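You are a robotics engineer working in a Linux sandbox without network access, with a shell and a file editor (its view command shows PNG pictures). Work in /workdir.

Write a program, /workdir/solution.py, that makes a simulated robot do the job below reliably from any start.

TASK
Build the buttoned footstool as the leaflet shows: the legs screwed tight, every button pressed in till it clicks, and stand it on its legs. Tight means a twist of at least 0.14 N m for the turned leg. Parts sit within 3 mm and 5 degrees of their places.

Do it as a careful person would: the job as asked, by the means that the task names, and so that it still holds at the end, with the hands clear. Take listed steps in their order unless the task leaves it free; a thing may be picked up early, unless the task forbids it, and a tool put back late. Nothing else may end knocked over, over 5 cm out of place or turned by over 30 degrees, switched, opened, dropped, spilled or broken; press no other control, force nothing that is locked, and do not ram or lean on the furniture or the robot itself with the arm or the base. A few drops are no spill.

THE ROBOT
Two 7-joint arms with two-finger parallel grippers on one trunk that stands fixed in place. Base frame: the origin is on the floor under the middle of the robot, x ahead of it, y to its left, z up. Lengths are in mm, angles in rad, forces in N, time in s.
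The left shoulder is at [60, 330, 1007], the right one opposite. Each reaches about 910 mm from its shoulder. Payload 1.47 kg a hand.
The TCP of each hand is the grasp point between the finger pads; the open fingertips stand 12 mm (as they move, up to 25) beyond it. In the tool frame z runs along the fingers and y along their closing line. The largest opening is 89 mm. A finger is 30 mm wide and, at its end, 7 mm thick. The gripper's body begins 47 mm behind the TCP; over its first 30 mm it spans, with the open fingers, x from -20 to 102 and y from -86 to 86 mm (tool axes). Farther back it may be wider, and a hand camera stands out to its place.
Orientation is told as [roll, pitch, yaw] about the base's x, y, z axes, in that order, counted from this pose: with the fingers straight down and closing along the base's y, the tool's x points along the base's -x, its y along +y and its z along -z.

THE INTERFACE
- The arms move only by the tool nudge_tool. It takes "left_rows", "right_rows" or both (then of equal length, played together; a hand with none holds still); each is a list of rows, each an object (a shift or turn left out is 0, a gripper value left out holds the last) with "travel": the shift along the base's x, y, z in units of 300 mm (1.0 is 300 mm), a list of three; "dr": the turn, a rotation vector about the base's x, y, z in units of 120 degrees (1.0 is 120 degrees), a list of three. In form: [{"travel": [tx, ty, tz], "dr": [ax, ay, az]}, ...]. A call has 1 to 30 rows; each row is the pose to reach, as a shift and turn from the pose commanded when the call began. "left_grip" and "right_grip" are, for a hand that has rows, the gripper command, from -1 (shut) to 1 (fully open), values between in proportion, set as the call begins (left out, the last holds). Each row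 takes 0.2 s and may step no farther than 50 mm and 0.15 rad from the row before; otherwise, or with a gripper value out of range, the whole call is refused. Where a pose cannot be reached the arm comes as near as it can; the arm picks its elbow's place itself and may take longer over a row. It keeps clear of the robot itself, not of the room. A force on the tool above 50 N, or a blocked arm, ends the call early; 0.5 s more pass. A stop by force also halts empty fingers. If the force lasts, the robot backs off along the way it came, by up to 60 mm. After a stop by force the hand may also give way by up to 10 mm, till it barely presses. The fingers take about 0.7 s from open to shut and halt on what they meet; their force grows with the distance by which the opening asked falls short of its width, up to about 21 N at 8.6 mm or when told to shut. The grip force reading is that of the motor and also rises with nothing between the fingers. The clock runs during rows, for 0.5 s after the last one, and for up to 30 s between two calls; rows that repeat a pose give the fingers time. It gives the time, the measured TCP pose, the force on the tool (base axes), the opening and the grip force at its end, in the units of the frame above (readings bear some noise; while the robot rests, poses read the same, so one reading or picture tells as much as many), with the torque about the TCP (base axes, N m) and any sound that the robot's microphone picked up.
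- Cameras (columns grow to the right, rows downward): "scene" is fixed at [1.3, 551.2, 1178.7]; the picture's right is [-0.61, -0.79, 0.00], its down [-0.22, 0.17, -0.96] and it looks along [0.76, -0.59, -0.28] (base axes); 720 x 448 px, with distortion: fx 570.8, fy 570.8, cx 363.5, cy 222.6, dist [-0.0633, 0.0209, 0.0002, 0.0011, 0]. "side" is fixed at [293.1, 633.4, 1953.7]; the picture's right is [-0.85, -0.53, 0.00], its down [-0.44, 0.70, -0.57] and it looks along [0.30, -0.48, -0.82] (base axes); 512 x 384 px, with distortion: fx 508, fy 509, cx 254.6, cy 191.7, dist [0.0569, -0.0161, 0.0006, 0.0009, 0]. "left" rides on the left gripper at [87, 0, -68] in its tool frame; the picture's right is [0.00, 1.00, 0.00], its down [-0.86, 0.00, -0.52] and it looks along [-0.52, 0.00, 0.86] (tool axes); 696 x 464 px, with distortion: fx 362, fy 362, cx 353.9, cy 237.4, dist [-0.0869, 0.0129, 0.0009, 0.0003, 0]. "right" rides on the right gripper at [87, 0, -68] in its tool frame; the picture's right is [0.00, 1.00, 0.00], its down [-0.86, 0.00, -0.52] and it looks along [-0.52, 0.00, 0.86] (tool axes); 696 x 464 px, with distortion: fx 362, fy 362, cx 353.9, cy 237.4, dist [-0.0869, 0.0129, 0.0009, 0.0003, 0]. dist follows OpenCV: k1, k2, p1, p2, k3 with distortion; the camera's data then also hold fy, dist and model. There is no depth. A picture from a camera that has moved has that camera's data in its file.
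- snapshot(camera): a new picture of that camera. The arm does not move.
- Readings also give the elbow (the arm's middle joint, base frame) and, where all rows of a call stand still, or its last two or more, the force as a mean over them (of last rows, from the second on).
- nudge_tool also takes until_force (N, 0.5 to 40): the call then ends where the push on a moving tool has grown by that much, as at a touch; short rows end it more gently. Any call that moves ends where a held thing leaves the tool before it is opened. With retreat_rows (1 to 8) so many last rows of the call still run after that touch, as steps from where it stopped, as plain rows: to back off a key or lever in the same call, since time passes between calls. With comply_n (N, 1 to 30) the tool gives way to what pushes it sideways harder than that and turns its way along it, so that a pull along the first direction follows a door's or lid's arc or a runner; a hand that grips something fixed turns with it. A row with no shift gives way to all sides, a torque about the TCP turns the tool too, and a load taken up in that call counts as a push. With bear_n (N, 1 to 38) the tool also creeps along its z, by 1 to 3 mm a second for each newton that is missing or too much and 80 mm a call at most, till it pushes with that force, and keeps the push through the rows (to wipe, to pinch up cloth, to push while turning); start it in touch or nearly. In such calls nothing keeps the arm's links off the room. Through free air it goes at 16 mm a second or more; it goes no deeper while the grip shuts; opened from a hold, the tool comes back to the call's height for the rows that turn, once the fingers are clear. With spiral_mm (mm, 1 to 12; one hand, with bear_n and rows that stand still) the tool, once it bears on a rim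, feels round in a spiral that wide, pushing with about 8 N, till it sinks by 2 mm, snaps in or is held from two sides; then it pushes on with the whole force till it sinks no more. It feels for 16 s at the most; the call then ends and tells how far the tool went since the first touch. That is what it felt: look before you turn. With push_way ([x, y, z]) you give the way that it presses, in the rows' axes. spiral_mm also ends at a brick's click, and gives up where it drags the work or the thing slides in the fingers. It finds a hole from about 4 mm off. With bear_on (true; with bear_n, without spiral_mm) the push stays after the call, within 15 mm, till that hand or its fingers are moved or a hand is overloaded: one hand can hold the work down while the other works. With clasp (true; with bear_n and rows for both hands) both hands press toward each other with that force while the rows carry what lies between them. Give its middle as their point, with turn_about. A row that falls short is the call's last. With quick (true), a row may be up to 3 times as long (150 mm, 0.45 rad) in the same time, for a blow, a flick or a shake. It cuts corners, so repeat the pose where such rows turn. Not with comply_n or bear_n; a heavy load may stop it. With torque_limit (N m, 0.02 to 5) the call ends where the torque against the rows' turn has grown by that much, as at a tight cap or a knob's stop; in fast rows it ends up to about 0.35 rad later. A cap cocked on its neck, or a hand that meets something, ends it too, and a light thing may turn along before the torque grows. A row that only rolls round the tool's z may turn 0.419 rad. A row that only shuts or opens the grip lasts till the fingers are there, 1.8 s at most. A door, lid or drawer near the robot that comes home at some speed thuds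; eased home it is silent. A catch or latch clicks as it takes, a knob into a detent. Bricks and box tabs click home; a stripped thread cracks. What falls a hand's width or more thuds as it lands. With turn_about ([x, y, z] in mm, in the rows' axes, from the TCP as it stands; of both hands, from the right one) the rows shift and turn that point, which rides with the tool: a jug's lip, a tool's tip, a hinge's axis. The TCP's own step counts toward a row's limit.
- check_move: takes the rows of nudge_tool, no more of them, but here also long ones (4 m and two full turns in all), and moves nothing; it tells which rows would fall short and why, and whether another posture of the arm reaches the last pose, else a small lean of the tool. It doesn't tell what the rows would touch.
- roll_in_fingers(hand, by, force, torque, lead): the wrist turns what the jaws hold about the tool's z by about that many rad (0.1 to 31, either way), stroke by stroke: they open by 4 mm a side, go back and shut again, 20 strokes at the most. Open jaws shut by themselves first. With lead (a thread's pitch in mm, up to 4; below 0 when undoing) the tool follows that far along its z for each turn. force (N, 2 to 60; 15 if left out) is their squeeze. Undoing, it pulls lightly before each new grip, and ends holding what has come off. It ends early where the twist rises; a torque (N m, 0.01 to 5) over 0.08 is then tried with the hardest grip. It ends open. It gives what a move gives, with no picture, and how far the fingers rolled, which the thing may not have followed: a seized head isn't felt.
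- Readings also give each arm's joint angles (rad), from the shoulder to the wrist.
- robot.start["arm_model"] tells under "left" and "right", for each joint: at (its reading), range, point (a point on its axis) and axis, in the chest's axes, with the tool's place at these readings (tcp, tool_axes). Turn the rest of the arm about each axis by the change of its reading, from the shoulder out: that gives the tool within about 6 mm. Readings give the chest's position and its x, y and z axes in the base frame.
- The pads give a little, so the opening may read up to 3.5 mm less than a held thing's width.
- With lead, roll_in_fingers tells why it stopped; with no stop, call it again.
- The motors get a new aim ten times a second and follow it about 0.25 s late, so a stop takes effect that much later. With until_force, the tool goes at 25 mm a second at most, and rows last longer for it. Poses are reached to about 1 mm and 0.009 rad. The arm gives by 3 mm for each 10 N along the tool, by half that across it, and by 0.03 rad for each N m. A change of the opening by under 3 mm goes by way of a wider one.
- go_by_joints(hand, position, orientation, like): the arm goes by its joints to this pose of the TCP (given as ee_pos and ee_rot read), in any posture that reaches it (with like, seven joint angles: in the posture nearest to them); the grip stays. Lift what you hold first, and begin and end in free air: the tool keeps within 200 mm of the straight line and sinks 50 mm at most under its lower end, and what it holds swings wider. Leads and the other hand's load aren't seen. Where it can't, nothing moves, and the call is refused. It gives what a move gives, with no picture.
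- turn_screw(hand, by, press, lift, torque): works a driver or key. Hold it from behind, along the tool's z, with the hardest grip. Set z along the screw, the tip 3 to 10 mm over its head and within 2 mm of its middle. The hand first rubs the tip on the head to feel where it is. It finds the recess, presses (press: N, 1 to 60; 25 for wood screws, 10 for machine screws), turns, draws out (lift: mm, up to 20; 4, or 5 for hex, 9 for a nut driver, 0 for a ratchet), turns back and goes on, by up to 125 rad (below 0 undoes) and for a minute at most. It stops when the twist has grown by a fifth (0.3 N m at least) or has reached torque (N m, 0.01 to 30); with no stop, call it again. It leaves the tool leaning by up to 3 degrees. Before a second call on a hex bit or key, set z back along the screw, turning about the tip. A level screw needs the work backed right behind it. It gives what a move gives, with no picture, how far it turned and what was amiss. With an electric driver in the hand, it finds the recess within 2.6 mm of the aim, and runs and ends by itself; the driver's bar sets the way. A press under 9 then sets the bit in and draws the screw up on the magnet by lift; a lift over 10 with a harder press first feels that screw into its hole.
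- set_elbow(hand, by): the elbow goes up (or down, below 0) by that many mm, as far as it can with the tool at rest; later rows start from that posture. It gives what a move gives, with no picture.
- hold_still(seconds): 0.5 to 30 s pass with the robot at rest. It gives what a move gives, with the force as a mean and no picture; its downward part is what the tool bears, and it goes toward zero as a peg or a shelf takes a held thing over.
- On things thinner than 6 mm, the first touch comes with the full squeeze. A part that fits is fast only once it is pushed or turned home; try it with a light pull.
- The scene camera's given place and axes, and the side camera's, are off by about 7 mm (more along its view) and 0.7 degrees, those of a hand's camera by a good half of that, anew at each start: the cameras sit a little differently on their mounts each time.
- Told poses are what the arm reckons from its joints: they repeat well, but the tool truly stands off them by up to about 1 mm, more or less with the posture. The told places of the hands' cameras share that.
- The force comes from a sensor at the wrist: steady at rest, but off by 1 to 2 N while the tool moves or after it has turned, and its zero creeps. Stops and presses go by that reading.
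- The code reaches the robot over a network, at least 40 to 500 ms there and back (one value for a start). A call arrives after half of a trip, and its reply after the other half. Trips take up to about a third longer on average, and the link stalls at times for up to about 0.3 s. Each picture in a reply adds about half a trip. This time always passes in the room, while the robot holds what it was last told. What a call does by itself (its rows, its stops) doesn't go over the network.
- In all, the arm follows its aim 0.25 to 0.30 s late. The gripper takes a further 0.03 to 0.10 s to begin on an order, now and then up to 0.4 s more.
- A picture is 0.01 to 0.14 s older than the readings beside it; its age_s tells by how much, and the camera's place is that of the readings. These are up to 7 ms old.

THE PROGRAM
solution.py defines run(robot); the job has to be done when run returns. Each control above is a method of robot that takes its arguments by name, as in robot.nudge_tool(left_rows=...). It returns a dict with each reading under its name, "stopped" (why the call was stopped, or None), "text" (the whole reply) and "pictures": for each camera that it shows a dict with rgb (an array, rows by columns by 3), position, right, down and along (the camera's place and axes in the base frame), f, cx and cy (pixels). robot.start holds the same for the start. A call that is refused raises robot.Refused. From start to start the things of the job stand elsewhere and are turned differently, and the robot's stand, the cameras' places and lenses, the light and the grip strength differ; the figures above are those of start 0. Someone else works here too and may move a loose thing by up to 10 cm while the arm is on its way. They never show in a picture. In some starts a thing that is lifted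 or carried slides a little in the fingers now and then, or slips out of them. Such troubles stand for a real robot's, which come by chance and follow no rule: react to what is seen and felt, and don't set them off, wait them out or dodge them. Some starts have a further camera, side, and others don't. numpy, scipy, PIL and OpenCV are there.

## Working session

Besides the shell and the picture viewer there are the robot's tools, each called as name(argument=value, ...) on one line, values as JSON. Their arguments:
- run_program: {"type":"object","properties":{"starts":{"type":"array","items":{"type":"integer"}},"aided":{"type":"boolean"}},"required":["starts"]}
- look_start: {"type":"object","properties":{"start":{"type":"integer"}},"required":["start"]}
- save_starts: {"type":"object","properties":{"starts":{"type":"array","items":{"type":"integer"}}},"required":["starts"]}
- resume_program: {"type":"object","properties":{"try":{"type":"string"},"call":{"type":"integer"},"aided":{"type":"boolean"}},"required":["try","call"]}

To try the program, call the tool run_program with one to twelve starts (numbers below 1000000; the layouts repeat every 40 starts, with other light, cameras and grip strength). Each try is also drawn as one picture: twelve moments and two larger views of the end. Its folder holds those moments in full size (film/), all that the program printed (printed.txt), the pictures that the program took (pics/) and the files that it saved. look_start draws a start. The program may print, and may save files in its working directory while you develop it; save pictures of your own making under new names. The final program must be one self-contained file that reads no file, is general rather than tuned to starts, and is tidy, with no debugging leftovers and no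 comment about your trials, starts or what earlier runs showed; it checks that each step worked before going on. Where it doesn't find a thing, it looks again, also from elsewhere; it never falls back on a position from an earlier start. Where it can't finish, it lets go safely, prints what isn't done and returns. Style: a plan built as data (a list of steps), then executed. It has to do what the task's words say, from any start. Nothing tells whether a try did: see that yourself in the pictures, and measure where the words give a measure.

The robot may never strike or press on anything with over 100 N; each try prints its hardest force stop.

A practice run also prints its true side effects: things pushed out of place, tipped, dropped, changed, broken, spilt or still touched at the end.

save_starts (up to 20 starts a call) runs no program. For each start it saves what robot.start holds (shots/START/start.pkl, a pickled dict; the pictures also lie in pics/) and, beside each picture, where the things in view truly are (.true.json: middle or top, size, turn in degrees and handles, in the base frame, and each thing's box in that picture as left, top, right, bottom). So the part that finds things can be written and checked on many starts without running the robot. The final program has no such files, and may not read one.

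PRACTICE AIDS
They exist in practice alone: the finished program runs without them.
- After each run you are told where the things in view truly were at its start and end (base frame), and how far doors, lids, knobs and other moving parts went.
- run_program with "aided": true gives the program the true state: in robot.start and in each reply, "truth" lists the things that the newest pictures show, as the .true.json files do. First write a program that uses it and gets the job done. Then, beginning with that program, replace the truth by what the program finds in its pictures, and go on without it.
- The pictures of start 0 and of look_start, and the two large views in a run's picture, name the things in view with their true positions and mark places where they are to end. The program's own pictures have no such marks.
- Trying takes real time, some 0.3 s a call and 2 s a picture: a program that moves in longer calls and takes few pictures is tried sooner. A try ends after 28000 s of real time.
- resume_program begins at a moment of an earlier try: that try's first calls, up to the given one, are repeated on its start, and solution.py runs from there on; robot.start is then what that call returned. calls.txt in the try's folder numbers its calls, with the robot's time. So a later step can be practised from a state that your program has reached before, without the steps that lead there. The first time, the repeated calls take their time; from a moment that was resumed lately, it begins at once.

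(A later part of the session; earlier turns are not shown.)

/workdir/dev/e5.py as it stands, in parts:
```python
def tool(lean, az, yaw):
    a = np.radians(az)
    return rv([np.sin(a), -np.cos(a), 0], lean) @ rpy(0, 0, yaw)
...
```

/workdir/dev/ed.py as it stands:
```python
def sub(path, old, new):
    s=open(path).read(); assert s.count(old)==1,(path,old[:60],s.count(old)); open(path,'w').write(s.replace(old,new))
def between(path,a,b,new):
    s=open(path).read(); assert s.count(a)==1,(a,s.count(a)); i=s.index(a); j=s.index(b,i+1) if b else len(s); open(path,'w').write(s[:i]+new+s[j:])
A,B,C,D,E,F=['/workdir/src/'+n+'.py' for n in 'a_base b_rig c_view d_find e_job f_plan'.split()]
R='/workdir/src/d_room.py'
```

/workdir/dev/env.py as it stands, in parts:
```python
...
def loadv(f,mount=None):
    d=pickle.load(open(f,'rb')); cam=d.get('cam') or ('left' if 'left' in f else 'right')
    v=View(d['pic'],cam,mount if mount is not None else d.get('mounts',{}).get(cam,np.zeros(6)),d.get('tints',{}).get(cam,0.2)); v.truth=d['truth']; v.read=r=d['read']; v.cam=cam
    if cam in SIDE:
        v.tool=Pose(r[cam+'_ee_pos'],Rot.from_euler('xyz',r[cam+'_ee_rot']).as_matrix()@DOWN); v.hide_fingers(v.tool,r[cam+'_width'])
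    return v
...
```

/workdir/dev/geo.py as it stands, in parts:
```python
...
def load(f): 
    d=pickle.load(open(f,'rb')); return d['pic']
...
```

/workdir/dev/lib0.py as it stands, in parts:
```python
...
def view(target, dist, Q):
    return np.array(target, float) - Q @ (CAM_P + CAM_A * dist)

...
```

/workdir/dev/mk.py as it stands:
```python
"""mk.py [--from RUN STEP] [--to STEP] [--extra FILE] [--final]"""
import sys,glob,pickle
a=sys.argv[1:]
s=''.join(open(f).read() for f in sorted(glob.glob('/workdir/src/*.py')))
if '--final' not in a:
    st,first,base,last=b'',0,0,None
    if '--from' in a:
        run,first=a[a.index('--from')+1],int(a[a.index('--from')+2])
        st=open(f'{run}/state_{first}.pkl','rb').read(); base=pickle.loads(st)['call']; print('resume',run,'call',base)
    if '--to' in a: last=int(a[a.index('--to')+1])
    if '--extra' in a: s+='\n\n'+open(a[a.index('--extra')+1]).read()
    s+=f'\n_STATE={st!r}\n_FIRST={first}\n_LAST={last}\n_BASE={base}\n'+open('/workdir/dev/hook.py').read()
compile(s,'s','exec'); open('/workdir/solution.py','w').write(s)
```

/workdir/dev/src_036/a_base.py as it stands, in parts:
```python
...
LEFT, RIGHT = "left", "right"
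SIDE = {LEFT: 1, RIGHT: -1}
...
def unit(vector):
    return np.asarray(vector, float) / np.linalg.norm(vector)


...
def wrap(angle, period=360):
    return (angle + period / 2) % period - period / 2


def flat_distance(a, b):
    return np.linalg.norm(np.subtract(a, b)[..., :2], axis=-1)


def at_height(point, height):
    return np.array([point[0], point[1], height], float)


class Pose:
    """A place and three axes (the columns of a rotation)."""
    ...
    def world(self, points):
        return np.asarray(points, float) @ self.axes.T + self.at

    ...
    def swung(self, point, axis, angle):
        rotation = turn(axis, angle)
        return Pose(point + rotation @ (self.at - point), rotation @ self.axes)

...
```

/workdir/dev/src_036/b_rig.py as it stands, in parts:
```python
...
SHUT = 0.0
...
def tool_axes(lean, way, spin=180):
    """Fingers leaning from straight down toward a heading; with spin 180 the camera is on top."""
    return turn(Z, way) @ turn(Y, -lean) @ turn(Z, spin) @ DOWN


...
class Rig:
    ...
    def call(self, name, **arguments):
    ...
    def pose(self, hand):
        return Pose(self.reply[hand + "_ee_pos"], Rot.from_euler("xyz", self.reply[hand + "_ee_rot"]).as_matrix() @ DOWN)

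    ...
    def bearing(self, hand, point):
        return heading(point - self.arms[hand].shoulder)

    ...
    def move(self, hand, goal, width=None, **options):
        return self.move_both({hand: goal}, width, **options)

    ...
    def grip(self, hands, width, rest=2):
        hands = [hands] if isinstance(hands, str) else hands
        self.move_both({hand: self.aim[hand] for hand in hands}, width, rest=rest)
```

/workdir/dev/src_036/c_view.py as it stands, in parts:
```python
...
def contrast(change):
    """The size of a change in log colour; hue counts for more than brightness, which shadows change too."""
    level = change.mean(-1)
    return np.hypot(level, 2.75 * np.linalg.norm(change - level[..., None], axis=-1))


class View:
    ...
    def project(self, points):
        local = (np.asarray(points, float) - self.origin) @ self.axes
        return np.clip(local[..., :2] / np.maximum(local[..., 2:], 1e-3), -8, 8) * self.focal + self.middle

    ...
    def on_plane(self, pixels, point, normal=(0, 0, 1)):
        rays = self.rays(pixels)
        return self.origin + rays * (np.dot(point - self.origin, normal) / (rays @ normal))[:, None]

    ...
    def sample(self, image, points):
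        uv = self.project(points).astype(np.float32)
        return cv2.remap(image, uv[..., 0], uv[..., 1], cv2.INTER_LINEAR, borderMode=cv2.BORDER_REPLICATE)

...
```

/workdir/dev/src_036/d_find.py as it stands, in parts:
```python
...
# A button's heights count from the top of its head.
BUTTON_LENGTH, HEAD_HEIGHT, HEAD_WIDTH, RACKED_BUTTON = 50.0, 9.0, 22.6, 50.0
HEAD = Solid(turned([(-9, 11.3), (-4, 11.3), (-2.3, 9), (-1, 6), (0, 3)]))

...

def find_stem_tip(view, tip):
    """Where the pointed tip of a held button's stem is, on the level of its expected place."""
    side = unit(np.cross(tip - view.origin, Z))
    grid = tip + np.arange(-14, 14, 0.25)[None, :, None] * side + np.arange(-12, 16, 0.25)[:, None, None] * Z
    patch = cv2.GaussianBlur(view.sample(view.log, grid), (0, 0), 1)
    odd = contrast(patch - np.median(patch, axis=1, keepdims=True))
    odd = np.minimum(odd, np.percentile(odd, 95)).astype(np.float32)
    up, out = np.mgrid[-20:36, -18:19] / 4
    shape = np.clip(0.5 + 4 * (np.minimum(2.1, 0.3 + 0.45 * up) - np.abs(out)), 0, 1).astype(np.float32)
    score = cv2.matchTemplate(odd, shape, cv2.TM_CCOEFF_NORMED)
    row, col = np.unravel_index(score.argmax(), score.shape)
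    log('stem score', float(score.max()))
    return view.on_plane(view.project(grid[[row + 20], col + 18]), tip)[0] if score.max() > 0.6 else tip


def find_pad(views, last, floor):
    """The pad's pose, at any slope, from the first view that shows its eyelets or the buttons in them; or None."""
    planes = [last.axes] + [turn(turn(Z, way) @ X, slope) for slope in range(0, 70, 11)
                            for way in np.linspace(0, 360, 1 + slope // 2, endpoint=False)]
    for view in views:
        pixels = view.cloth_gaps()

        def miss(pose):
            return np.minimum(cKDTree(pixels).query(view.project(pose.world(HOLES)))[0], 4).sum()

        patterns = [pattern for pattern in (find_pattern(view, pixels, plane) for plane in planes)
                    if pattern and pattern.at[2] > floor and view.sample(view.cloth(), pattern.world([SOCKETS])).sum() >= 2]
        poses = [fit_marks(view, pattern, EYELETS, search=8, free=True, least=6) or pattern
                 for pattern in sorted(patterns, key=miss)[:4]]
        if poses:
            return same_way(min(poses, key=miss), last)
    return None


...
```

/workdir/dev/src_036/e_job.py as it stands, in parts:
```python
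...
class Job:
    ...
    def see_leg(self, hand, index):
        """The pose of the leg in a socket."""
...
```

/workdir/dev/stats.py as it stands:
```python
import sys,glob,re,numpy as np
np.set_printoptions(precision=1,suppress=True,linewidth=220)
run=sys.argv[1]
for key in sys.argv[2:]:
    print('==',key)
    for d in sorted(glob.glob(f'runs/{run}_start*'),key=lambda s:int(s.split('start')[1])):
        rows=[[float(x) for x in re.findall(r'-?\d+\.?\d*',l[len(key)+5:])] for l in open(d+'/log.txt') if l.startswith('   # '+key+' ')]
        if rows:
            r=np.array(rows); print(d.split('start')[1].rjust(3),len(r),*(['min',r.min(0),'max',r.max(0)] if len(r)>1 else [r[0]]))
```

View /workdir/my/tips.png

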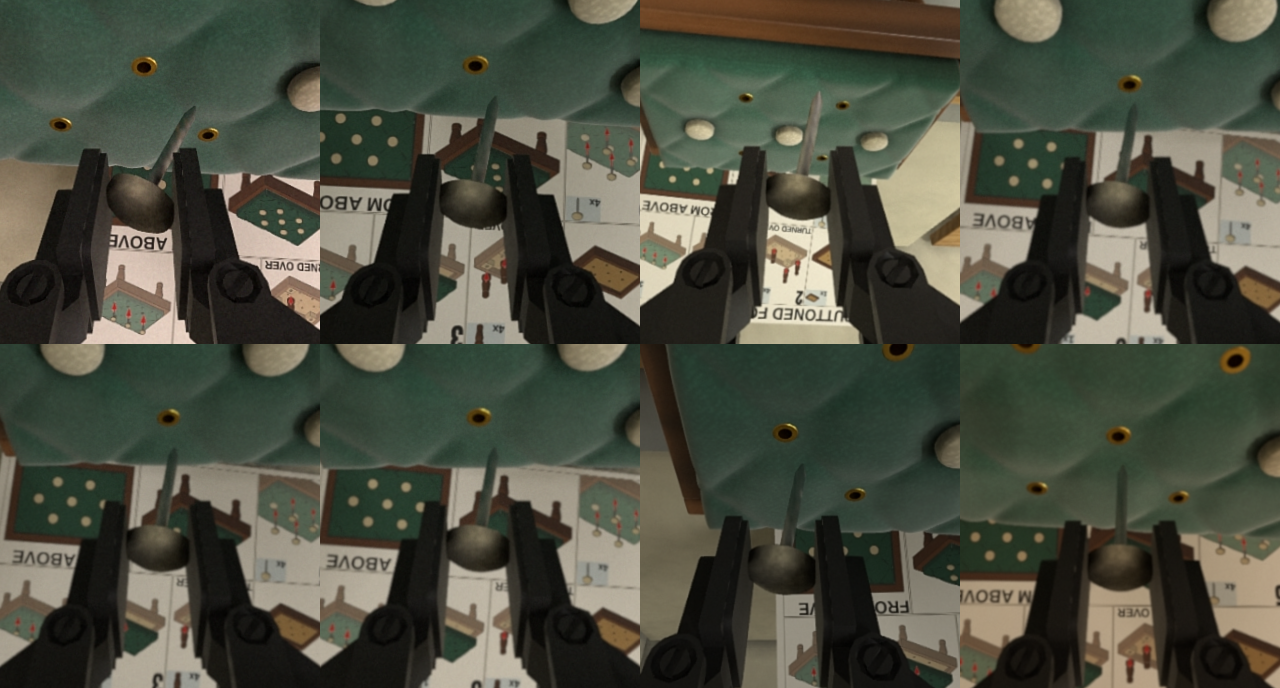

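```bash
cd /workdir && grep -E "STEP (1?[0-9]) |TRUE turned leg|TRUE footstool" runs/036_start90/log.txt | awk '/STEP 13/{exit} {print}' | cut -c1-100 | sed -n '8,200p' | awk '/STEP 10/{p=1} p' ; python3 - <<'E'
import pickle,numpy as np,collections
rows=pickle.load(open('dev/tips.pkl','rb')); by=collections.defaultdict(list)
for t,f,w in sorted(rows,key=lambda r:r[1]):
    by[f.split('/')[1]].append((t,pickle.load(open(f,'rb'))['read']['right_grip_force']))
for k,v in sorted(by.items(),key=lambda kv:kv[1][0][1]): print(k[:3],k[9:],round(v[0][1]),*[x[0] for x in v],end=' | ')
E
echo; python3 dev/stats.py 036 in peck 'stem score' 2>&1 | tail -30
```

```text
   # === STEP 10 screw the fourth leg tight call 256 t 506.4 cpu 17
      TRUE footstool frame (706.0, 1.0, 789.0) 87.0 180 [769.0, 809.0]
      TRUE turned leg (640.0, -99.0, 847.0) -77.0 180 [794.0, 899.0]
      TRUE turned leg (649.0, 105.0, 847.0) -61.0 180 [794.0, 899.0]
      TRUE turned leg (773.0, 100.0, 847.0) 83.0 180 [794.0, 899.0]
   # === STEP 11 stand the stool on its legs call 282 t 580.0 cpu 17
      TRUE footstool frame (717.0, 0.0, 869.0) 88.0 90 [769.0, 969.0]
      TRUE turned leg (655.0, -100.0, 807.0) -92.0 90 [785.0, 830.0]
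      TRUE turned leg (656.0, -100.0, 931.0) 86.0 90 [909.0, 953.0]
      TRUE turned leg (663.0, 104.0, 807.0) -92.0 90 [782.0, 833.0]
      TRUE turned leg (664.0, 104.0, 931.0) 88.0 90 [912.0, 951.0]
      TRUE turned leg (656.0, -100.0, 807.0) -92.0 90 [785.0, 829.0]
      TRUE turned leg (656.0, -100.0, 931.0) 88.0 90 [909.0, 953.0]
      TRUE turned leg (663.0, 104.0, 931.0) 88.0 90 [912.0, 950.0]
      TRUE footstool frame (712.0, -41.0, 879.0) 87.0 0 [859.0, 899.0]
      TRUE turned leg (769.0, -146.0, 821.0) -109.0 0 [769.0, 874.0]
      TRUE turned leg (645.0, -140.0, 821.0) 164.0 0 [769.0, 874.0]
      TRUE turned leg (778.0, 58.0, 821.0) -124.0 0 [769.0, 874.0]
      TRUE turned leg (654.0, 64.0, 821.0) 92.0 0 [769.0, 874.0]
   # === STEP 12 lay the pad in call 314 t 644.7 cpu 18
      TRUE footstool frame (711.0, -41.0, 879.0) 87.0 0 [859.0, 899.0]
027 50 20 3 3 10 3 3 4 4 4 4 5 3 3 3 | 020 15 21 3 2 2 3 4 3 3 | 017 3 21 3 2 2 2 12 2 3 | 017 4 21 3 3 3 3 3 3 5 | 027 53 21 3 2 2 2 2 2 0 | 020 14 22 3 1 2 2 3 2 3 | 036 86 22 3 3 2 2 3 2 2 | 036 80 24 2 2 1 6 2 2 2 | 036 88 25 5 4 4 4 3 3 3 | 027 48 25 2 2 1 2 3 2 2 | 020 17 26 3 4 4 2 4 4 2 | 020 16 26 2 2 2 2 3 1 2 | 017 7 26 3 3 2 4 2 3 3 | 036 85 26 4 3 3 8 8 3 3 3 | 036 90 26 3 2 3 3 3 3 6 | 027 52 27 2 9 2 3 2 6 12 8 2 | 027 58 27 2 3 2 3 3 3 2 | 036 87 28 1 1 2 2 2 3 3 3 1 | 017 11 28 1 1 1 0 1 1 1 | 036 84 28 4 5 5 4 5 3 3 | 017 8 28 3 3 4 5 3 3 3 | 020 5 28 1 1 | 027 44 28 2 2 1 2 2 2 2 | 027 54 28 2 3 3 3 3 3 2 | 036 81 28 2 27 | 036 89 28 5 3 3 4 5 5 3 | 020 1 28 3 5 4 4 3 4 3 | 020 9 28 9 3 3 4 3 1 2 | 036 91 28 2 3 2 2 3 3 3 | 017 12 28 3 3 1 2 2 1 2 | 017 6 28 2 3 3 7 1 2 2 2 | 027 47 28 3 3 2 3 3 9 9 9 3 3 | 027 43 28 1 1 1 8 8 9 1 1 2 | 027 51 28 2 1 2 1 2 2 1 | 036 82 28 3 3 3 1 2 1 2 | 036 83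 28 2 3 2 3 10 10 10 3 3 | 017 10 28 3 3 4 3 5 2 3 | 
== in
Traceback (most recent call last):
  File "/workdir/dev/stats.py", line 9, in <module>
    r=np.array(rows); print(d.split('start')[1].rjust(3),len(r),*(['min',r.min(0),'max',r.max(0)] if len(r)>1 else [r[0]]))
ValueError: setting an array element with a sequence. The requested array has an inhomogeneous shape after 1 dimensions. The detected shape was (13,) + inhomogeneous part.
```

```bash
cd /workdir && for s in 90 91; do echo == $s; grep -E "STEP (1?[0-9]) |TRUE turned leg|TRUE footstool|rolled|heard| roll_" runs/036_start$s/log.txt | awk '/STEP 2 /{p=1} /STEP 5/{exit} p' | sed -E 's/ q \[.*//' | cut -c1-130; done; grep -h "heard" runs/036_*/log.txt | sed -E 's/.*heard/heard/' | cut -c1-60 | sort | uniq -c; grep -h "# in \[" runs/036_*/log.txt runs/027_*/log.txt | tr -d '[]' | awk '{print int($NF)}' | sort -n | uniq -c | tr '\n' ';';  grep -h "stem score" runs/036_*/log.txt runs/027_*/log.txt | awk '{print int($NF*20)/20}' | sort -n | uniq -c | tr '\n' ';'
```

```text
== 90
   # === STEP 2 screw the first leg tight call 48 t 79.7 cpu 6
70 roll_ R t 148.2 [674.3, -104.4, 893.7] F [0.4, 0.1, 0.3] T [-0.02, 0.05, 0.01] w 38.1 g 0.0
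      ! fingers rolled: 2.793 | strokes: 4 | stopped: the twist at the wrist rose to the torque asked for
      TRUE footstool frame (742.0, -7.0, 789.0) -94.0 180 [769.0, 809.0]
      TRUE turned leg (673.0, -104.0, 847.0) -99.0 180 [794.0, 899.0]
   # === STEP 3 slide the frame a quarter round call 74 t 152.1 cpu 7
      TRUE footstool frame (770.0, -6.0, 789.0) -3.0 180 [769.0, 809.0]
      TRUE turned leg (868.0, -74.0, 847.0) -8.0 180 [794.0, 899.0]
      TRUE footstool frame (747.0, -4.0, 789.0) -3.0 180 [769.0, 809.0]
      TRUE turned leg (846.0, -71.0, 847.0) -7.0 180 [794.0, 899.0]
   # === STEP 4 set the second leg in call 98 t 201.7 cpu 7
      TRUE turned leg (642.0, -60.0, 891.0) -79.0 179 [839.0, 944.0]
      TRUE footstool frame (746.0, -4.0, 789.0) -3.0 180 [769.0, 809.0]
      TRUE turned leg (642.0, -61.0, 852.0) -79.0 180 [799.0, 904.0]
      TRUE turned leg (845.0, -71.0, 847.0) -8.0 180 [794.0, 899.0]
== 91
   # === STEP 2 screw the first leg tight call 47 t 79.8 cpu 7
69 roll_ R t 155.3 [665.6, -90.1, 894.3] F [0.3, -0.3, -0.3] T [0.05, 0.05, 0.01] w 38.0 g 0.1
      ! fingers rolled: 2.81 | strokes: 4 | stopped: the twist at the wrist rose to the torque asked for
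      TRUE footstool frame (732.0, 9.0, 789.0) -92.0 180 [769.0, 809.0]
      TRUE turned leg (666.0, -90.0, 847.0) -80.0 180 [794.0, 899.0]
   # === STEP 3 slide the frame a quarter round call 73 t 158.9 cpu 7
      TRUE footstool frame (758.0, -6.0, 789.0) -3.0 180 [769.0, 809.0]
      TRUE turned leg (857.0, -73.0, 847.0) 10.0 180 [794.0, 899.0]
      TRUE footstool frame (734.0, -2.0, 789.0) -2.0 180 [769.0, 809.0]
      TRUE turned leg (833.0, -68.0, 847.0) 10.0 180 [794.0, 899.0]
   # === STEP 4 set the second leg in call 97 t 206.3 cpu 8
      TRUE turned leg (630.0, -60.0, 891.0) -80.0 179 [838.0, 944.0]
      TRUE turned leg (630.0, -61.0, 891.0) -80.0 179 [838.0, 944.0]
      TRUE turned leg (629.0, -60.0, 852.0) -80.0 180 [799.0, 904.0]
      TRUE turned leg (833.0, -68.0, 847.0) 11.0 180 [794.0, 899.0]
      3 heard: snap
      1 heard: snap | stopped in row 12 (right hand): touch
     13 heard: snap | stopped in row 13 (right hand): touch
     61 heard: snap | stopped in row 14 (right hand): touch
     18 -33;     48 -32;     50 -31;     20 -30;      3 -29;      1 -25;      2 -24;      2 -23;      1 -22;      1 -19;      2 -18;      1 -6;      2 0.15;      2 0.5;      6 0.55;      4 0.6;      4 0.7;      8 0.75;     20 0.8;     24 0.85;    194 0.9;     70 0.95;
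```

```bash
cd /workdir && cat > dev/x9.py <<'E'
def _twist(job):
    rig = job.rig; rig.aim = {h: rig.pose(h) for h in SIDE}; hand = RIGHT
    socket = at_height(job.see_leg(hand, job.filled[-1]).at, job.frame.at[2])
    middle = Pose(socket + 84 * Z, tool_axes(0, rig.bearing(hand, socket)))
    rig.move(hand, middle + 30 * Z, 42); rig.move(hand, middle, step=15)
    t0 = rig.call('hold_still', seconds=1)['right_wrist_torque'][2]
    rig.grip(hand, SHUT)
    out = []
    for angle in [0, 1, 2, 3, 5, 8, 12, 16, 22, 30, 40, 50, 30, 22, 16, 12, 8, 5, 2, 0, -3, -6, -10]:
        rig.move(hand, middle.swung(middle.at, Z, angle))
        T = rig.reply['right_wrist_torque'][2] - t0
        tr = rig.call('snapshot', camera='scene')['truth']
        f = [t for t in tr if 'frame' in t['name']][0]; l = min([t for t in tr if 'leg' in t['name']], key=lambda t: flat_distance(t['centre'], socket))
        out.append('%d: T %.2f rel %d fr %d' % (angle, T, wrap(l['yaw'] - f['yaw']), f['yaw']))
    print(' | '.join(out))
PLAN = PLAN[:3] + [('twist', _twist, ())]
E
python3 dev/mk.py --extra dev/x9.py --from runs/036_start90 3
```

```text
resume runs/036_start90 call 74
```

resume_program(try="036_start90", call=74, aided=true)

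```text
start 90: the program ran to its end; ended at 183 s after 52 calls; force stops 0; side effects: fs leg3 is still touched; picture: runs/037_start90/film.png
truly, at the start (base frame, mm): footstool frame middle [743.0, -7.0, 789.0], turned -93.0 degrees; stool pad middle [767.0, 252.0, 799.0], turned -3.0 degrees; turned leg middle [648.0, -287.0, 824.0], turned -93.0 degrees; turned leg middle [652.0, -212.0, 824.0], turned -93.0 degrees; turned leg middle [733.0, -292.0, 824.0], turned -93.0 degrees; turned leg middle [737.0, -217.0, 824.0], turned -93.0 degrees; covered button middle [591.0, 169.0, 794.0], turned -93.0 degrees; covered button middle [588.0, 113.0, 794.0], turned -93.0 degrees; covered button middle [585.0, 57.0, 794.0], turned -93.0 degrees; covered button middle [582.0, 1.0, 794.0], turned -93.0 degrees; covered button middle [579.0, -55.0, 794.0], turned -93.0 degrees; covered button middle [575.0, -111.0, 794.0], turned -93.0 degrees; covered button middle [572.0, -167.0, 794.0], turned -93.0 degrees; grey job board middle [723.0, -6.0, 779.0], turned -93.0 degrees
truly, at the end (base frame, mm): footstool frame middle [742.0, -6.0, 789.0], turned -94.0 degrees; stool pad middle [767.0, 252.0, 799.0], turned -3.0 degrees; turned leg middle [648.0, -287.0, 824.0], turned -93.0 degrees; turned leg middle [652.0, -212.0, 824.0], turned -93.0 degrees; turned leg middle [733.0, -292.0, 824.0], turned -93.0 degrees; turned leg middle [672.0, -103.0, 847.0], turned -99.0 degrees; covered button middle [591.0, 169.0, 794.0], turned -93.0 degrees; covered button middle [588.0, 113.0, 794.0], turned -93.0 degrees; covered button middle [585.0, 57.0, 794.0], turned -93.0 degrees; covered button middle [582.0, 1.0, 794.0], turned -93.0 degrees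; covered button middle [579.0, -55.0, 794.0], turned -93.0 degrees; covered button middle [575.0, -111.0, 794.0], turned -93.0 degrees; covered button middle [573.0, -167.0, 794.0], turned -93.0 degrees; grey job board middle [723.0, -6.0, 779.0], turned -93.0 degrees; leaflet middle [1061.0, 74.0, 893.0], turned -87.0 degrees
0: T -0.03 rel -5 fr -94 | 1: T -0.26 rel -4 fr -94 | 2: T -0.26 rel -3 fr -94 | 3: T -0.22 rel -2 fr -94 | 5: T -0.23 rel 0 fr -94 | 8: T -0.22 rel 2 fr -94 | 12: T -0.17 rel 7 fr -94 | 16: T -0.12 rel 11 fr -94 | 22: T -0.07 rel 17 fr -94 | 30: T 0.01 rel 25 fr -94 | 40: T -0.01 rel 35 fr -94 | 50: T -0.01 rel 45 fr -94 | 30: T 0.04 rel 25 fr -94 | 22: T 0.08 rel 17 fr -94 | 16: T 0.11 rel 12 fr -94 | 12: T 0.16 rel 7 fr -94 | 8: T 0.20 rel 4 fr -94 | 5: T 0.19 rel 2 fr -94 | 2: T 0.22 rel 1 fr -94 | 0: T 0.23 rel 0 fr -94 | -3: T 0.24 rel -3 fr -94 | -6: T 0.21 rel -5 fr -94 | -10: T 0.22 rel -5 fr -94
The footstool is built and stands on its legs.
```

```bash
cd /workdir; sed -i 's/for angle in \[.*\]:/for angle in [0, 1, 2, 3, 5, 8, 12, 16, 22, 12, 8, 5, 2, 0, -3, -6, -9, -12, -15, -18, -21, -24, -28, -26, -25, -24]:/' dev/x9.py; python3 dev/mk.py --extra dev/x9.py --from runs/036_start91 3
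```

```text
resume runs/036_start91 call 73
```

resume_program(try="036_start91", call=73, aided=true)

```text
start 91: the program ran to its end; ended at 196 s after 58 calls; force stops 0; side effects: fs leg3 is still touched; picture: runs/038_start91/film.png
truly, at the start (base frame, mm): footstool frame middle [731.0, 10.0, 789.0], turned -92.0 degrees; stool pad middle [751.0, 270.0, 799.0], turned -2.0 degrees; turned leg middle [640.0, -272.0, 824.0], turned -92.0 degrees; turned leg middle [643.0, -197.0, 824.0], turned -92.0 degrees; turned leg middle [725.0, -275.0, 824.0], turned -92.0 degrees; turned leg middle [728.0, -200.0, 824.0], turned -92.0 degrees; covered button middle [576.0, 183.0, 794.0], turned -92.0 degrees; covered button middle [574.0, 127.0, 794.0], turned -92.0 degrees; covered button middle [572.0, 72.0, 794.0], turned -92.0 degrees; covered button middle [570.0, 16.0, 794.0], turned -92.0 degrees; covered button middle [568.0, -40.0, 794.0], turned -92.0 degrees; covered button middle [565.0, -96.0, 794.0], turned -92.0 degrees; covered button middle [563.0, -152.0, 794.0], turned -92.0 degrees
truly, at the end (base frame, mm): footstool frame middle [732.0, 9.0, 789.0], turned -93.0 degrees; stool pad middle [751.0, 270.0, 799.0], turned -2.0 degrees; turned leg middle [640.0, -272.0, 824.0], turned -92.0 degrees; turned leg middle [643.0, -197.0, 824.0], turned -92.0 degrees; turned leg middle [725.0, -275.0, 824.0], turned -92.0 degrees; turned leg middle [666.0, -90.0, 847.0], turned -79.0 degrees; covered button middle [576.0, 183.0, 794.0], turned -92.0 degrees; covered button middle [574.0, 127.0, 794.0], turned -92.0 degrees; covered button middle [572.0, 72.0, 794.0], turned -92.0 degrees; covered button middle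 [570.0, 16.0, 794.0], turned -92.0 degrees; covered button middle [568.0, -40.0, 794.0], turned -92.0 degrees; covered button middle [565.0, -96.0, 794.0], turned -92.0 degrees; covered button middle [563.0, -152.0, 794.0], turned -92.0 degrees; grey job board middle [711.0, 11.0, 779.0], turned -92.0 degrees; leaflet middle [1035.0, 64.0, 893.0], turned -84.0 degrees
0: T -0.01 rel 12 fr -92 | 1: T -0.25 rel 13 fr -92 | 2: T -0.25 rel 14 fr -92 | 3: T -0.23 rel 15 fr -92 | 5: T -0.24 rel 17 fr -92 | 8: T -0.21 rel 20 fr -92 | 12: T -0.16 rel 24 fr -92 | 16: T -0.12 rel 28 fr -92 | 22: T -0.06 rel 34 fr -92 | 12: T 0.17 rel 24 fr -92 | 8: T 0.21 rel 20 fr -92 | 5: T 0.21 rel 18 fr -92 | 2: T 0.25 rel 15 fr -92 | 0: T 0.17 rel 13 fr -92 | -3: T 0.27 rel 10 fr -92 | -6: T 0.32 rel 10 fr -92 | -9: T 0.32 rel 10 fr -92 | -12: T 0.34 rel 11 fr -93 | -15: T 0.30 rel 11 fr -93 | -18: T 0.28 rel 11 fr -93 | -21: T 0.29 rel 11 fr -93 | -24: T 0.32 rel 11 fr -93 | -28: T 0.35 rel 11 fr -93 | -26: T -0.22 rel 12 fr -93 | -25: T -0.24 rel 12 fr -93 | -24: T -0.24 rel 14 fr -93
The footstool is built and stands on its legs.
```

```bash
cd /workdir; python3 - <<'E'
exec(open('dev/ed.py').read())
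between(D,'def find_stem_tip','def find_pad(','''def match_tip(view, tip, side, up):
    """The pixel near a point that looks most like a stem's pointed tip, and how much so."""
    grid = tip + np.arange(-11, 11, 0.25)[None, :, None] * side + np.arange(-13, 17, 0.25)[:, None, None] * up
    patch = cv2.GaussianBlur(view.sample(view.log, grid), (0, 0), 1)
    odd = contrast(patch - np.median(patch, axis=1, keepdims=True))
    odd = np.minimum(odd, np.percentile(odd, 94)).astype(np.float32)
    along, out = np.mgrid[-20:36, -18:19] / 4
    shape = np.clip(0.5 + 4 * (np.minimum(2.1, 0.3 + 0.45 * along) - np.abs(out)), 0, 1).astype(np.float32)
    score = cv2.matchTemplate(odd, shape, cv2.TM_CCOEFF_NORMED)
    row, col = np.unravel_index(score.argmax(), score.shape)
    return view.project(grid[row + 20, col + 18]), score.max()


def find_held_button(view, last):
    """The pose of a held button, which may have tipped in the fingers, from its stem's tip; or None."""
    pivot = last.world(-HEAD_GRIP * Z)
    ahead = unit(at_height(pivot - view.origin, 0))
    best, found = 0.6, None
    for tilt in range(-42, 43, 6):
        guess = last.swung(pivot, ahead, tilt)
        tip, up = guess.world(STEM_TIP), guess.axes[:, 2]
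        pixel, score = match_tip(view, tip, unit(np.cross(ahead, up)), up)
        if score - abs(tilt) / 400 > best:
            best, stem = score - abs(tilt) / 400, unit(pivot - view.on_plane(pixel[None], tip, up)[0])
            found = guess.swung(pivot, np.cross(up, stem) + 1e-9, np.degrees(np.arccos(min(up @ stem, 1))))
    log('stem score', float(best))
    return found


''')
sub(D,'''BUTTON_LENGTH, HEAD_HEIGHT, HEAD_WIDTH, RACKED_BUTTON = 50.0, 9.0, 22.6, 50.0
''','''HEAD_HEIGHT, HEAD_GRIP, HEAD_WIDTH, RACKED_BUTTON = 9.0, 6.5, 22.6, 50.0
STEM_TIP = -50 * Z
''')
E
grep -n BUTTON_LENGTH src/*.py | cut -c1-150
cat > dev/t27.py <<'E'
exec(open('/workdir/dev/env.py').read())
old={}; exec(open('dev/src_036/d_find.py').read().split('def find_stem_tip')[1].split('def find_pad(')[0].join(['def find_stem_tip','']),globals())
sc=[0]
def log(*a): sc[0]=a[1]
rows=pickle.load(open('dev/tips.pkl','rb')); out=[]
for tilt,f,w in rows:
    if '017' in f: continue
    v=loadv(f); last=Pose(v.tool.world(18*Z)+6.5*Z); tip=last.world(STEM_TIP)
    a=find_stem_tip(v,tip); s0=sc[0]; t=time.time(); b=find_held_button(v,last); t=time.time()-t
    tr=[t for t in v.truth if 'button' in t['name'] and t['centre'][2]>935][0]
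    if b is None: print(f,tilt,'None',s0); continue
    d=b.world(STEM_TIP)-a; out.append(np.r_[d,s0,sc[0]])
    if tilt>6 or np.linalg.norm(d)>0.7 or sc[0]<0.75: print(f[5:],tilt,'est %.0f'%np.degrees(np.arccos(b.axes[2,2])),d,'%.2f %.2f'%(s0,sc[0]),'centre err',b.world(-25*Z)-tr['centre'])
out=np.array(out); print(len(out),np.median(out,0),np.percentile(np.abs(out),90,axis=0),t)
E
python3 dev/t27.py
```

```text
src/e_job.py:739:        tip, axes = self.held.world(-BUTTON_LENGTH * Z), self.upright(way)
036_start81/v360.pkl 27 est 27 [-1.58 19.65  4.73] 0.17 0.81 centre err [ 2.06 -0.11 -1.98]
027_start52/v401.pkl 12 est 12 [-0.67  0.98  1.02] 0.75 0.87 centre err [ 2.29  0.87 -0.72]
036_start83/v454.pkl 10 est 9 [-0.3   0.35  0.59] 0.89 0.91 centre err [1.4  1.35 0.44]
036_start83/v450.pkl 10 est 10 [-1.41  0.07  0.69] 0.87 0.88 centre err [4.25 1.1  1.09]
036_start83/v446.pkl 10 est 13 [-0.24 -0.15  1.18] 0.87 0.87 centre err [ 5.1   0.76 -0.2 ]
027_start50/v405.pkl 10 est 8 [-0.56  0.5   0.46] 0.81 0.88 centre err [ 0.9  -0.38 -0.51]
027_start52/v333.pkl 9 est 9 [-0.7   0.23  0.5 ] 0.90 0.92 centre err [ 0.9   1.09 -0.26]
027_start47/v410.pkl 9 est 9 [-0.64  0.4   0.54] 0.89 0.92 centre err [-0.58  0.51  0.43]
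027_start47/v406.pkl 9 est 7 [-0.35  0.18  0.34] 0.85 0.85 centre err [1.11 0.01 0.56]
027_start47/v402.pkl 9 est 10 [-0.76  0.09  0.67] 0.84 0.84 centre err [ 1.51 -0.32 -1.18]
027_start43/v391.pkl 9 est 10 [-6.55  0.76  0.67] 0.83 0.89 centre err [ 0.92  2.23 -1.03]
020_start9/v278.pkl 9 est 8 [-0.44  0.45  0.39] 0.86 0.88 centre err [ 0.15 -0.52 -1.38]
036_start85/v401.pkl 8 est 8 [-3.53  0.22  0.43] 0.73 0.74 centre err [ 0.23  0.17 -0.26]
036_start85/v397.pkl 8 est 8 [-7.78 -0.01  0.42] 0.85 0.89 centre err [ 0.55  0.2  -0.56]
027_start52/v417.pkl 8 est 8 [-0.38  0.47  0.42] 0.84 0.89 centre err [ 0.42  0.66 -1.15]
027_start43/v387.pkl 8 est 9 [-0.65  0.28  0.53] 0.89 0.92 centre err [ 2.28  1.55 -1.36]
027_start43/v383.pkl 8 est 9 [0.24 0.58 0.5 ] 0.84 0.90 centre err [ 1.58  1.28 -2.51]
036_start80/v428.pkl 6 est 8 [0.23 0.63 0.44] 0.80 0.81 centre err [-0.02 -0.02  0.91]
027_start50/v445.pkl 5 est 10 [ 0.12 -0.01  0.66] 0.67 0.68 centre err [-0.8  -0.94  0.4 ]
036_start89/v393.pkl 4 est 4 [7.88 1.58 0.13] 0.82 0.88 centre err [3.19 0.01 0.23]
036_start84/v392.pkl 4 est 4 [-0.73  0.08  0.09] 0.85 0.86 centre err [-0.4  -1.23  0.78]
027_start50/v441.pkl 4 est 17 [12.01 -3.57  1.84] 0.58 0.68 centre err [ 7.12 -1.6   0.65]
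027_start50/v437.pkl 4 est 17 [21.08 -4.12  2.01] 0.61 0.64 centre err [ 7.77 -2.2   1.3 ]
027_start50/v433.pkl 4 est 17 [12.4  -3.7   1.97] 0.57 0.69 centre err [ 7.14 -2.49  0.78]
027_start50/v429.pkl 4 est 17 [20.7  -3.78  1.98] 0.64 0.66 centre err [ 7.25 -2.54  1.19]
036_start87/v431.pkl 3 est 2 [-0.49  0.69  0.02] 0.74 0.77 centre err [1.   0.11 0.18]
027_start54/v388.pkl 3 est 5 [0.6  0.6  0.14] 0.83 0.83 centre err [0.33 0.18 0.05]
027_start50/v425.pkl 3 est 32 [-12.22  19.35   6.5 ] 0.60 0.68 centre err [-2.88  7.7   3.53]
027_start47/v382.pkl 3 est 3 [-0.29 -0.72  0.08] 0.83 0.84 centre err [1.33 0.09 0.3 ]
036_start87/v423.pkl 2 est 4 [7.54 1.26 0.11] 0.75 0.75 centre err [ 1.27  0.17 -0.02]
027_start44/v377.pkl 2 est 9 [-1.33  0.25  0.48] 0.80 0.78 centre err [-0.17 -0.23  1.31]
211 [ 0.   -0.    0.07  0.93  0.94] [0.57 0.45 0.42 0.95 0.95] 0.01959395408630371
```

```bash
cd /workdir && cat > dev/t28.py <<'E'
exec(open('/workdir/dev/env.py').read())
def log(*a): pass
fs='027_start50/v425 027_start50/v429 027_start50/v441 027_start50/v445 036_start89/v393 036_start87/v423 027_start43/v391 036_start85/v397 027_start44/v377 036_start83/v446'.split()
ims=[]
for f in fs:
    v=loadv(f'runs/{f}.pkl'); last=Pose(v.tool.world(18*Z)+6.5*Z); b=find_held_button(v,last)
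    im=np.clip(v.rgb*1.3,0,255).astype(np.uint8)[...,::-1].copy(); im=cv2.resize(im[160:310,296:424],None,fx=2,fy=2,interpolation=cv2.INTER_CUBIC)
    if b: cv2.circle(im,tuple(np.round((v.project(b.world(STEM_TIP))-[296,160])*2).astype(int)),2,(0,0,255),-1)
    ims.append(im)
cv2.imwrite('my/tips2.png',np.vstack([np.hstack(ims[:5]),np.hstack(ims[5:])]))
E
python3 dev/t28.py
```

```text
(no output)
```

View /workdir/my/tips2.png

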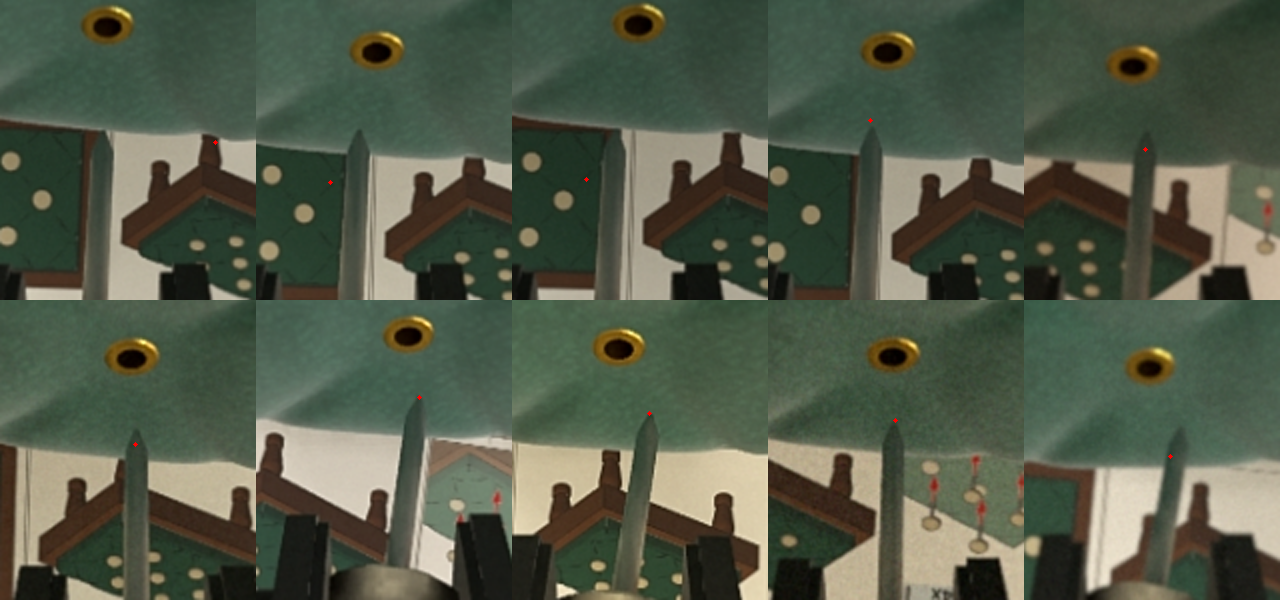

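```bash
cd /workdir && sed -n '/def set_button/,/def press_button/p' dev/src_017/e_job.py | head -30; cat > dev/t28.py <<'E'
exec(open('/workdir/dev/env.py').read())
sc=[0]
def log(*a): sc[0]=a[1]
rows=[r for r in pickle.load(open('dev/tips.pkl','rb')) if '017' in r[1]]; out=[]
for tilt,f,w in rows:
    v=loadv(f); last=Pose(v.tool.world(18*Z)+6.5*Z); b=find_held_button(v,last)
    tr=[t for t in v.truth if 'button' in t['name'] and t['centre'][2]>935][0]
    im=np.clip(v.rgb*1.3,0,255).astype(np.uint8)[...,::-1].copy(); im=cv2.resize(im[140:300,276:436],None,fx=1.6,fy=1.6,interpolation=cv2.INTER_CUBIC)
    if b: cv2.circle(im,tuple(np.round((v.project(b.world(STEM_TIP))-[276,140])*1.6).astype(int)),2,(0,0,255),-1)
    out.append((sc[0],f,im,b.world(-25*Z)-tr['centre'] if b else np.zeros(3)))
out.sort(key=lambda o:o[0]); print([round(o[0],2) for o in out]); print(np.abs([o[3] for o in out]).max(0))
ims=[o[2] for o in out[:5]]
cv2.imwrite('my/tips2.png',np.hstack(ims[:5]))
E
python3 dev/t28.py
```

```text
    def set_button(self, index):
        """Threads the next button into an eyelet."""
        rig = self.rig
        eyelet = self.pad.world(HOLES[index])
        lean = np.interp(flat_distance(eyelet, rig.arms[RIGHT].shoulder), [710, 800], [17, 29])
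        tip = self.pick_button(lean).world(-BUTTON_LENGTH * Z)
        axes = tool_axes(lean, rig.bearing(RIGHT, eyelet) - 18, 0)
        for offset in search_pattern(2, 1):
            tip = self.aim_button(index, tip, axes)
            eyelet = self.pad.world(HOLES[index])
            rig.move(RIGHT, Pose(eyelet + offset + 5 * Z - axes @ tip, axes), step=15)
            rig.shift(RIGHT, -16 * Z, step=2, until_force=5)
            depth = eyelet[2] - rig.pose(RIGHT).world(tip)[2]
            log('peck', offset, rig.pose(RIGHT).world(tip) - eyelet)
            if depth > 6:
                break
            rig.shift(RIGHT, (depth + 20) * Z)
        else:
            raise Trouble("the stem did not find its eyelet")
        rig.shift(RIGHT, (depth - 33) * Z, step=4, until_force=7)
        log('in', rig.pose(RIGHT).world(tip) - eyelet)
        rig.grip(RIGHT, 34, rest=1)
        rig.shift(RIGHT, 30 * Z)

    def press_button(self, index):
[0.9, 0.91, 0.91, 0.92, 0.92, 0.92, 0.93, 0.94, 0.94, 0.94, 0.94, 0.94, 0.94, 0.94, 0.94, 0.94, 0.94, 0.94, 0.95, 0.95, 0.95, 0.95, 0.95, 0.95, 0.95, 0.95, 0.95, 0.95, 0.95, 0.95, 0.95, 0.95, 0.95, 0.95, 0.95, 0.95, 0.95, 0.95, 0.95, 0.95, 0.95, 0.95, 0.95, 0.95, 0.95, 0.95, 0.95, 0.95, 0.96, 0.96, 0.96, 0.96, 0.96, 0.96, 0.96, 0.96, 0.96]
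[1.78 1.21 1.94]
```

View /workdir/my/tips2.png

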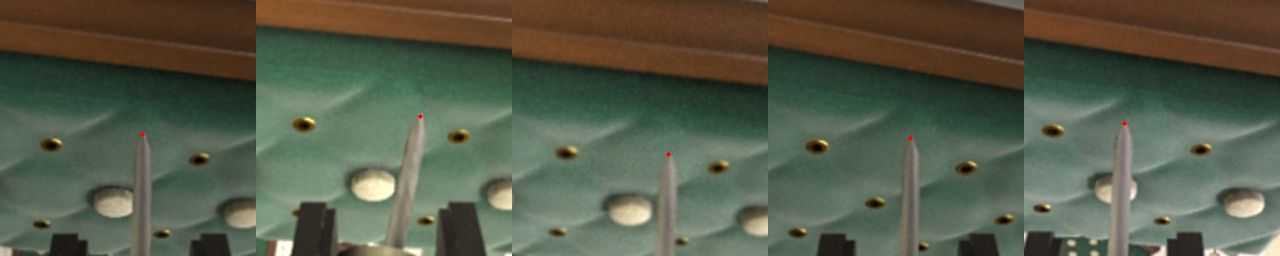

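```bash
cd /workdir && sed -n '/def aim_button/,/def set_button/p' dev/src_017/e_job.py; grep -h "# peck" runs/017_*/log.txt | tr -d '[]' | awk '$NF<-10.3 || $NF>-6' | awk '{print ($NF>-6?"miss":"in")}' | sort | uniq -c;  for r in runs/027_* runs/036_*; do awk '/STEP 13/{p=1} p' $r/log.txt | grep "# peck" | tr -d '[]' | awk -v r=$r '$NF>-6{print r, $0}'; done | cut -c6-90
```

```text
    def aim_button(self, index, tip, axes):
        """Sights the stem's tip against plain cloth, then the eyelet below it; gives the tip's place in the hand."""
        rig = self.rig
        sight = axes @ (tip - CAMERA)
        rig.move(RIGHT, Pose(self.pad.world(-56 * Y) + sight * 80 / sight[2] - axes @ tip, axes), step=30, rest=1)
        view, tool = rig.look(RIGHT), rig.pose(RIGHT)
        log('tip', find_stem_tip(view, tool.world(tip)) - tool.world(tip))
        tip = tool.local(find_stem_tip(view, tool.world(tip)))
        eyelet = self.pad.world(HOLES[index])
        rig.move(RIGHT, Pose(eyelet + 16 * Z - axes @ tip, axes), step=25, rest=1)
        view = rig.look(RIGHT)
        pixel = view.disc(eyelet, self.pad.axes, 5.5, 8)
        if pixel is None:
            raise Trouble("the eyelet is not where it was")
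        log('eyelet', view.on_plane(pixel[None], eyelet)[0] - eyelet)
        self.pad = self.pad + (view.on_plane(pixel[None], eyelet)[0] - eyelet)
        return tip

    def set_button(self, index):
     53 in
      3 miss
027_start43    # peck 0. 0. 0. -0.11  0.07 -1.44
027_start43    # peck 0. 0. 0. -0.4  -0.46 -1.41
027_start47    # peck 0. 0. 0.  0.04 -0.39  0.13
027_start47    # peck 0. 0. 0.  0.27  0.35 -1.69
027_start47    # peck 0. 0. 0.  0.16 -0.48 -1.61
027_start50    # peck 0. 0. 0.  0.27  0.6  -4.17
027_start50    # peck 0. 0. 0. -0.12 -1.17  0.02
027_start50    # peck 2. 0. 0. 2.36 0.87 0.16
027_start50    # peck 1.   1.73 0.    0.96  1.74 -0.04
027_start50    # peck -1.    1.73  0.   -1.4   2.31 -4.43
027_start50    # peck -2.  0.  0. -1.91 -0.75 -0.03
027_start52    # peck 0. 0. 0.  0.47 -0.13 -1.14
027_start52    # peck 0. 0. 0.  0.4   0.51 -0.75
036_start83    # peck 0. 0. 0. -0.01 -0.19 -0.43
036_start83    # peck 0. 0. 0. -0.61  0.4  -0.33
036_start85    # peck 0. 0. 0. -0.19  0.3  -0.84
036_start87    # peck 0. 0. 0. -0.86  0.09 -4.51
036_start87    # peck 0. 0. 0.  0.23 -0.19 -3.3 
```

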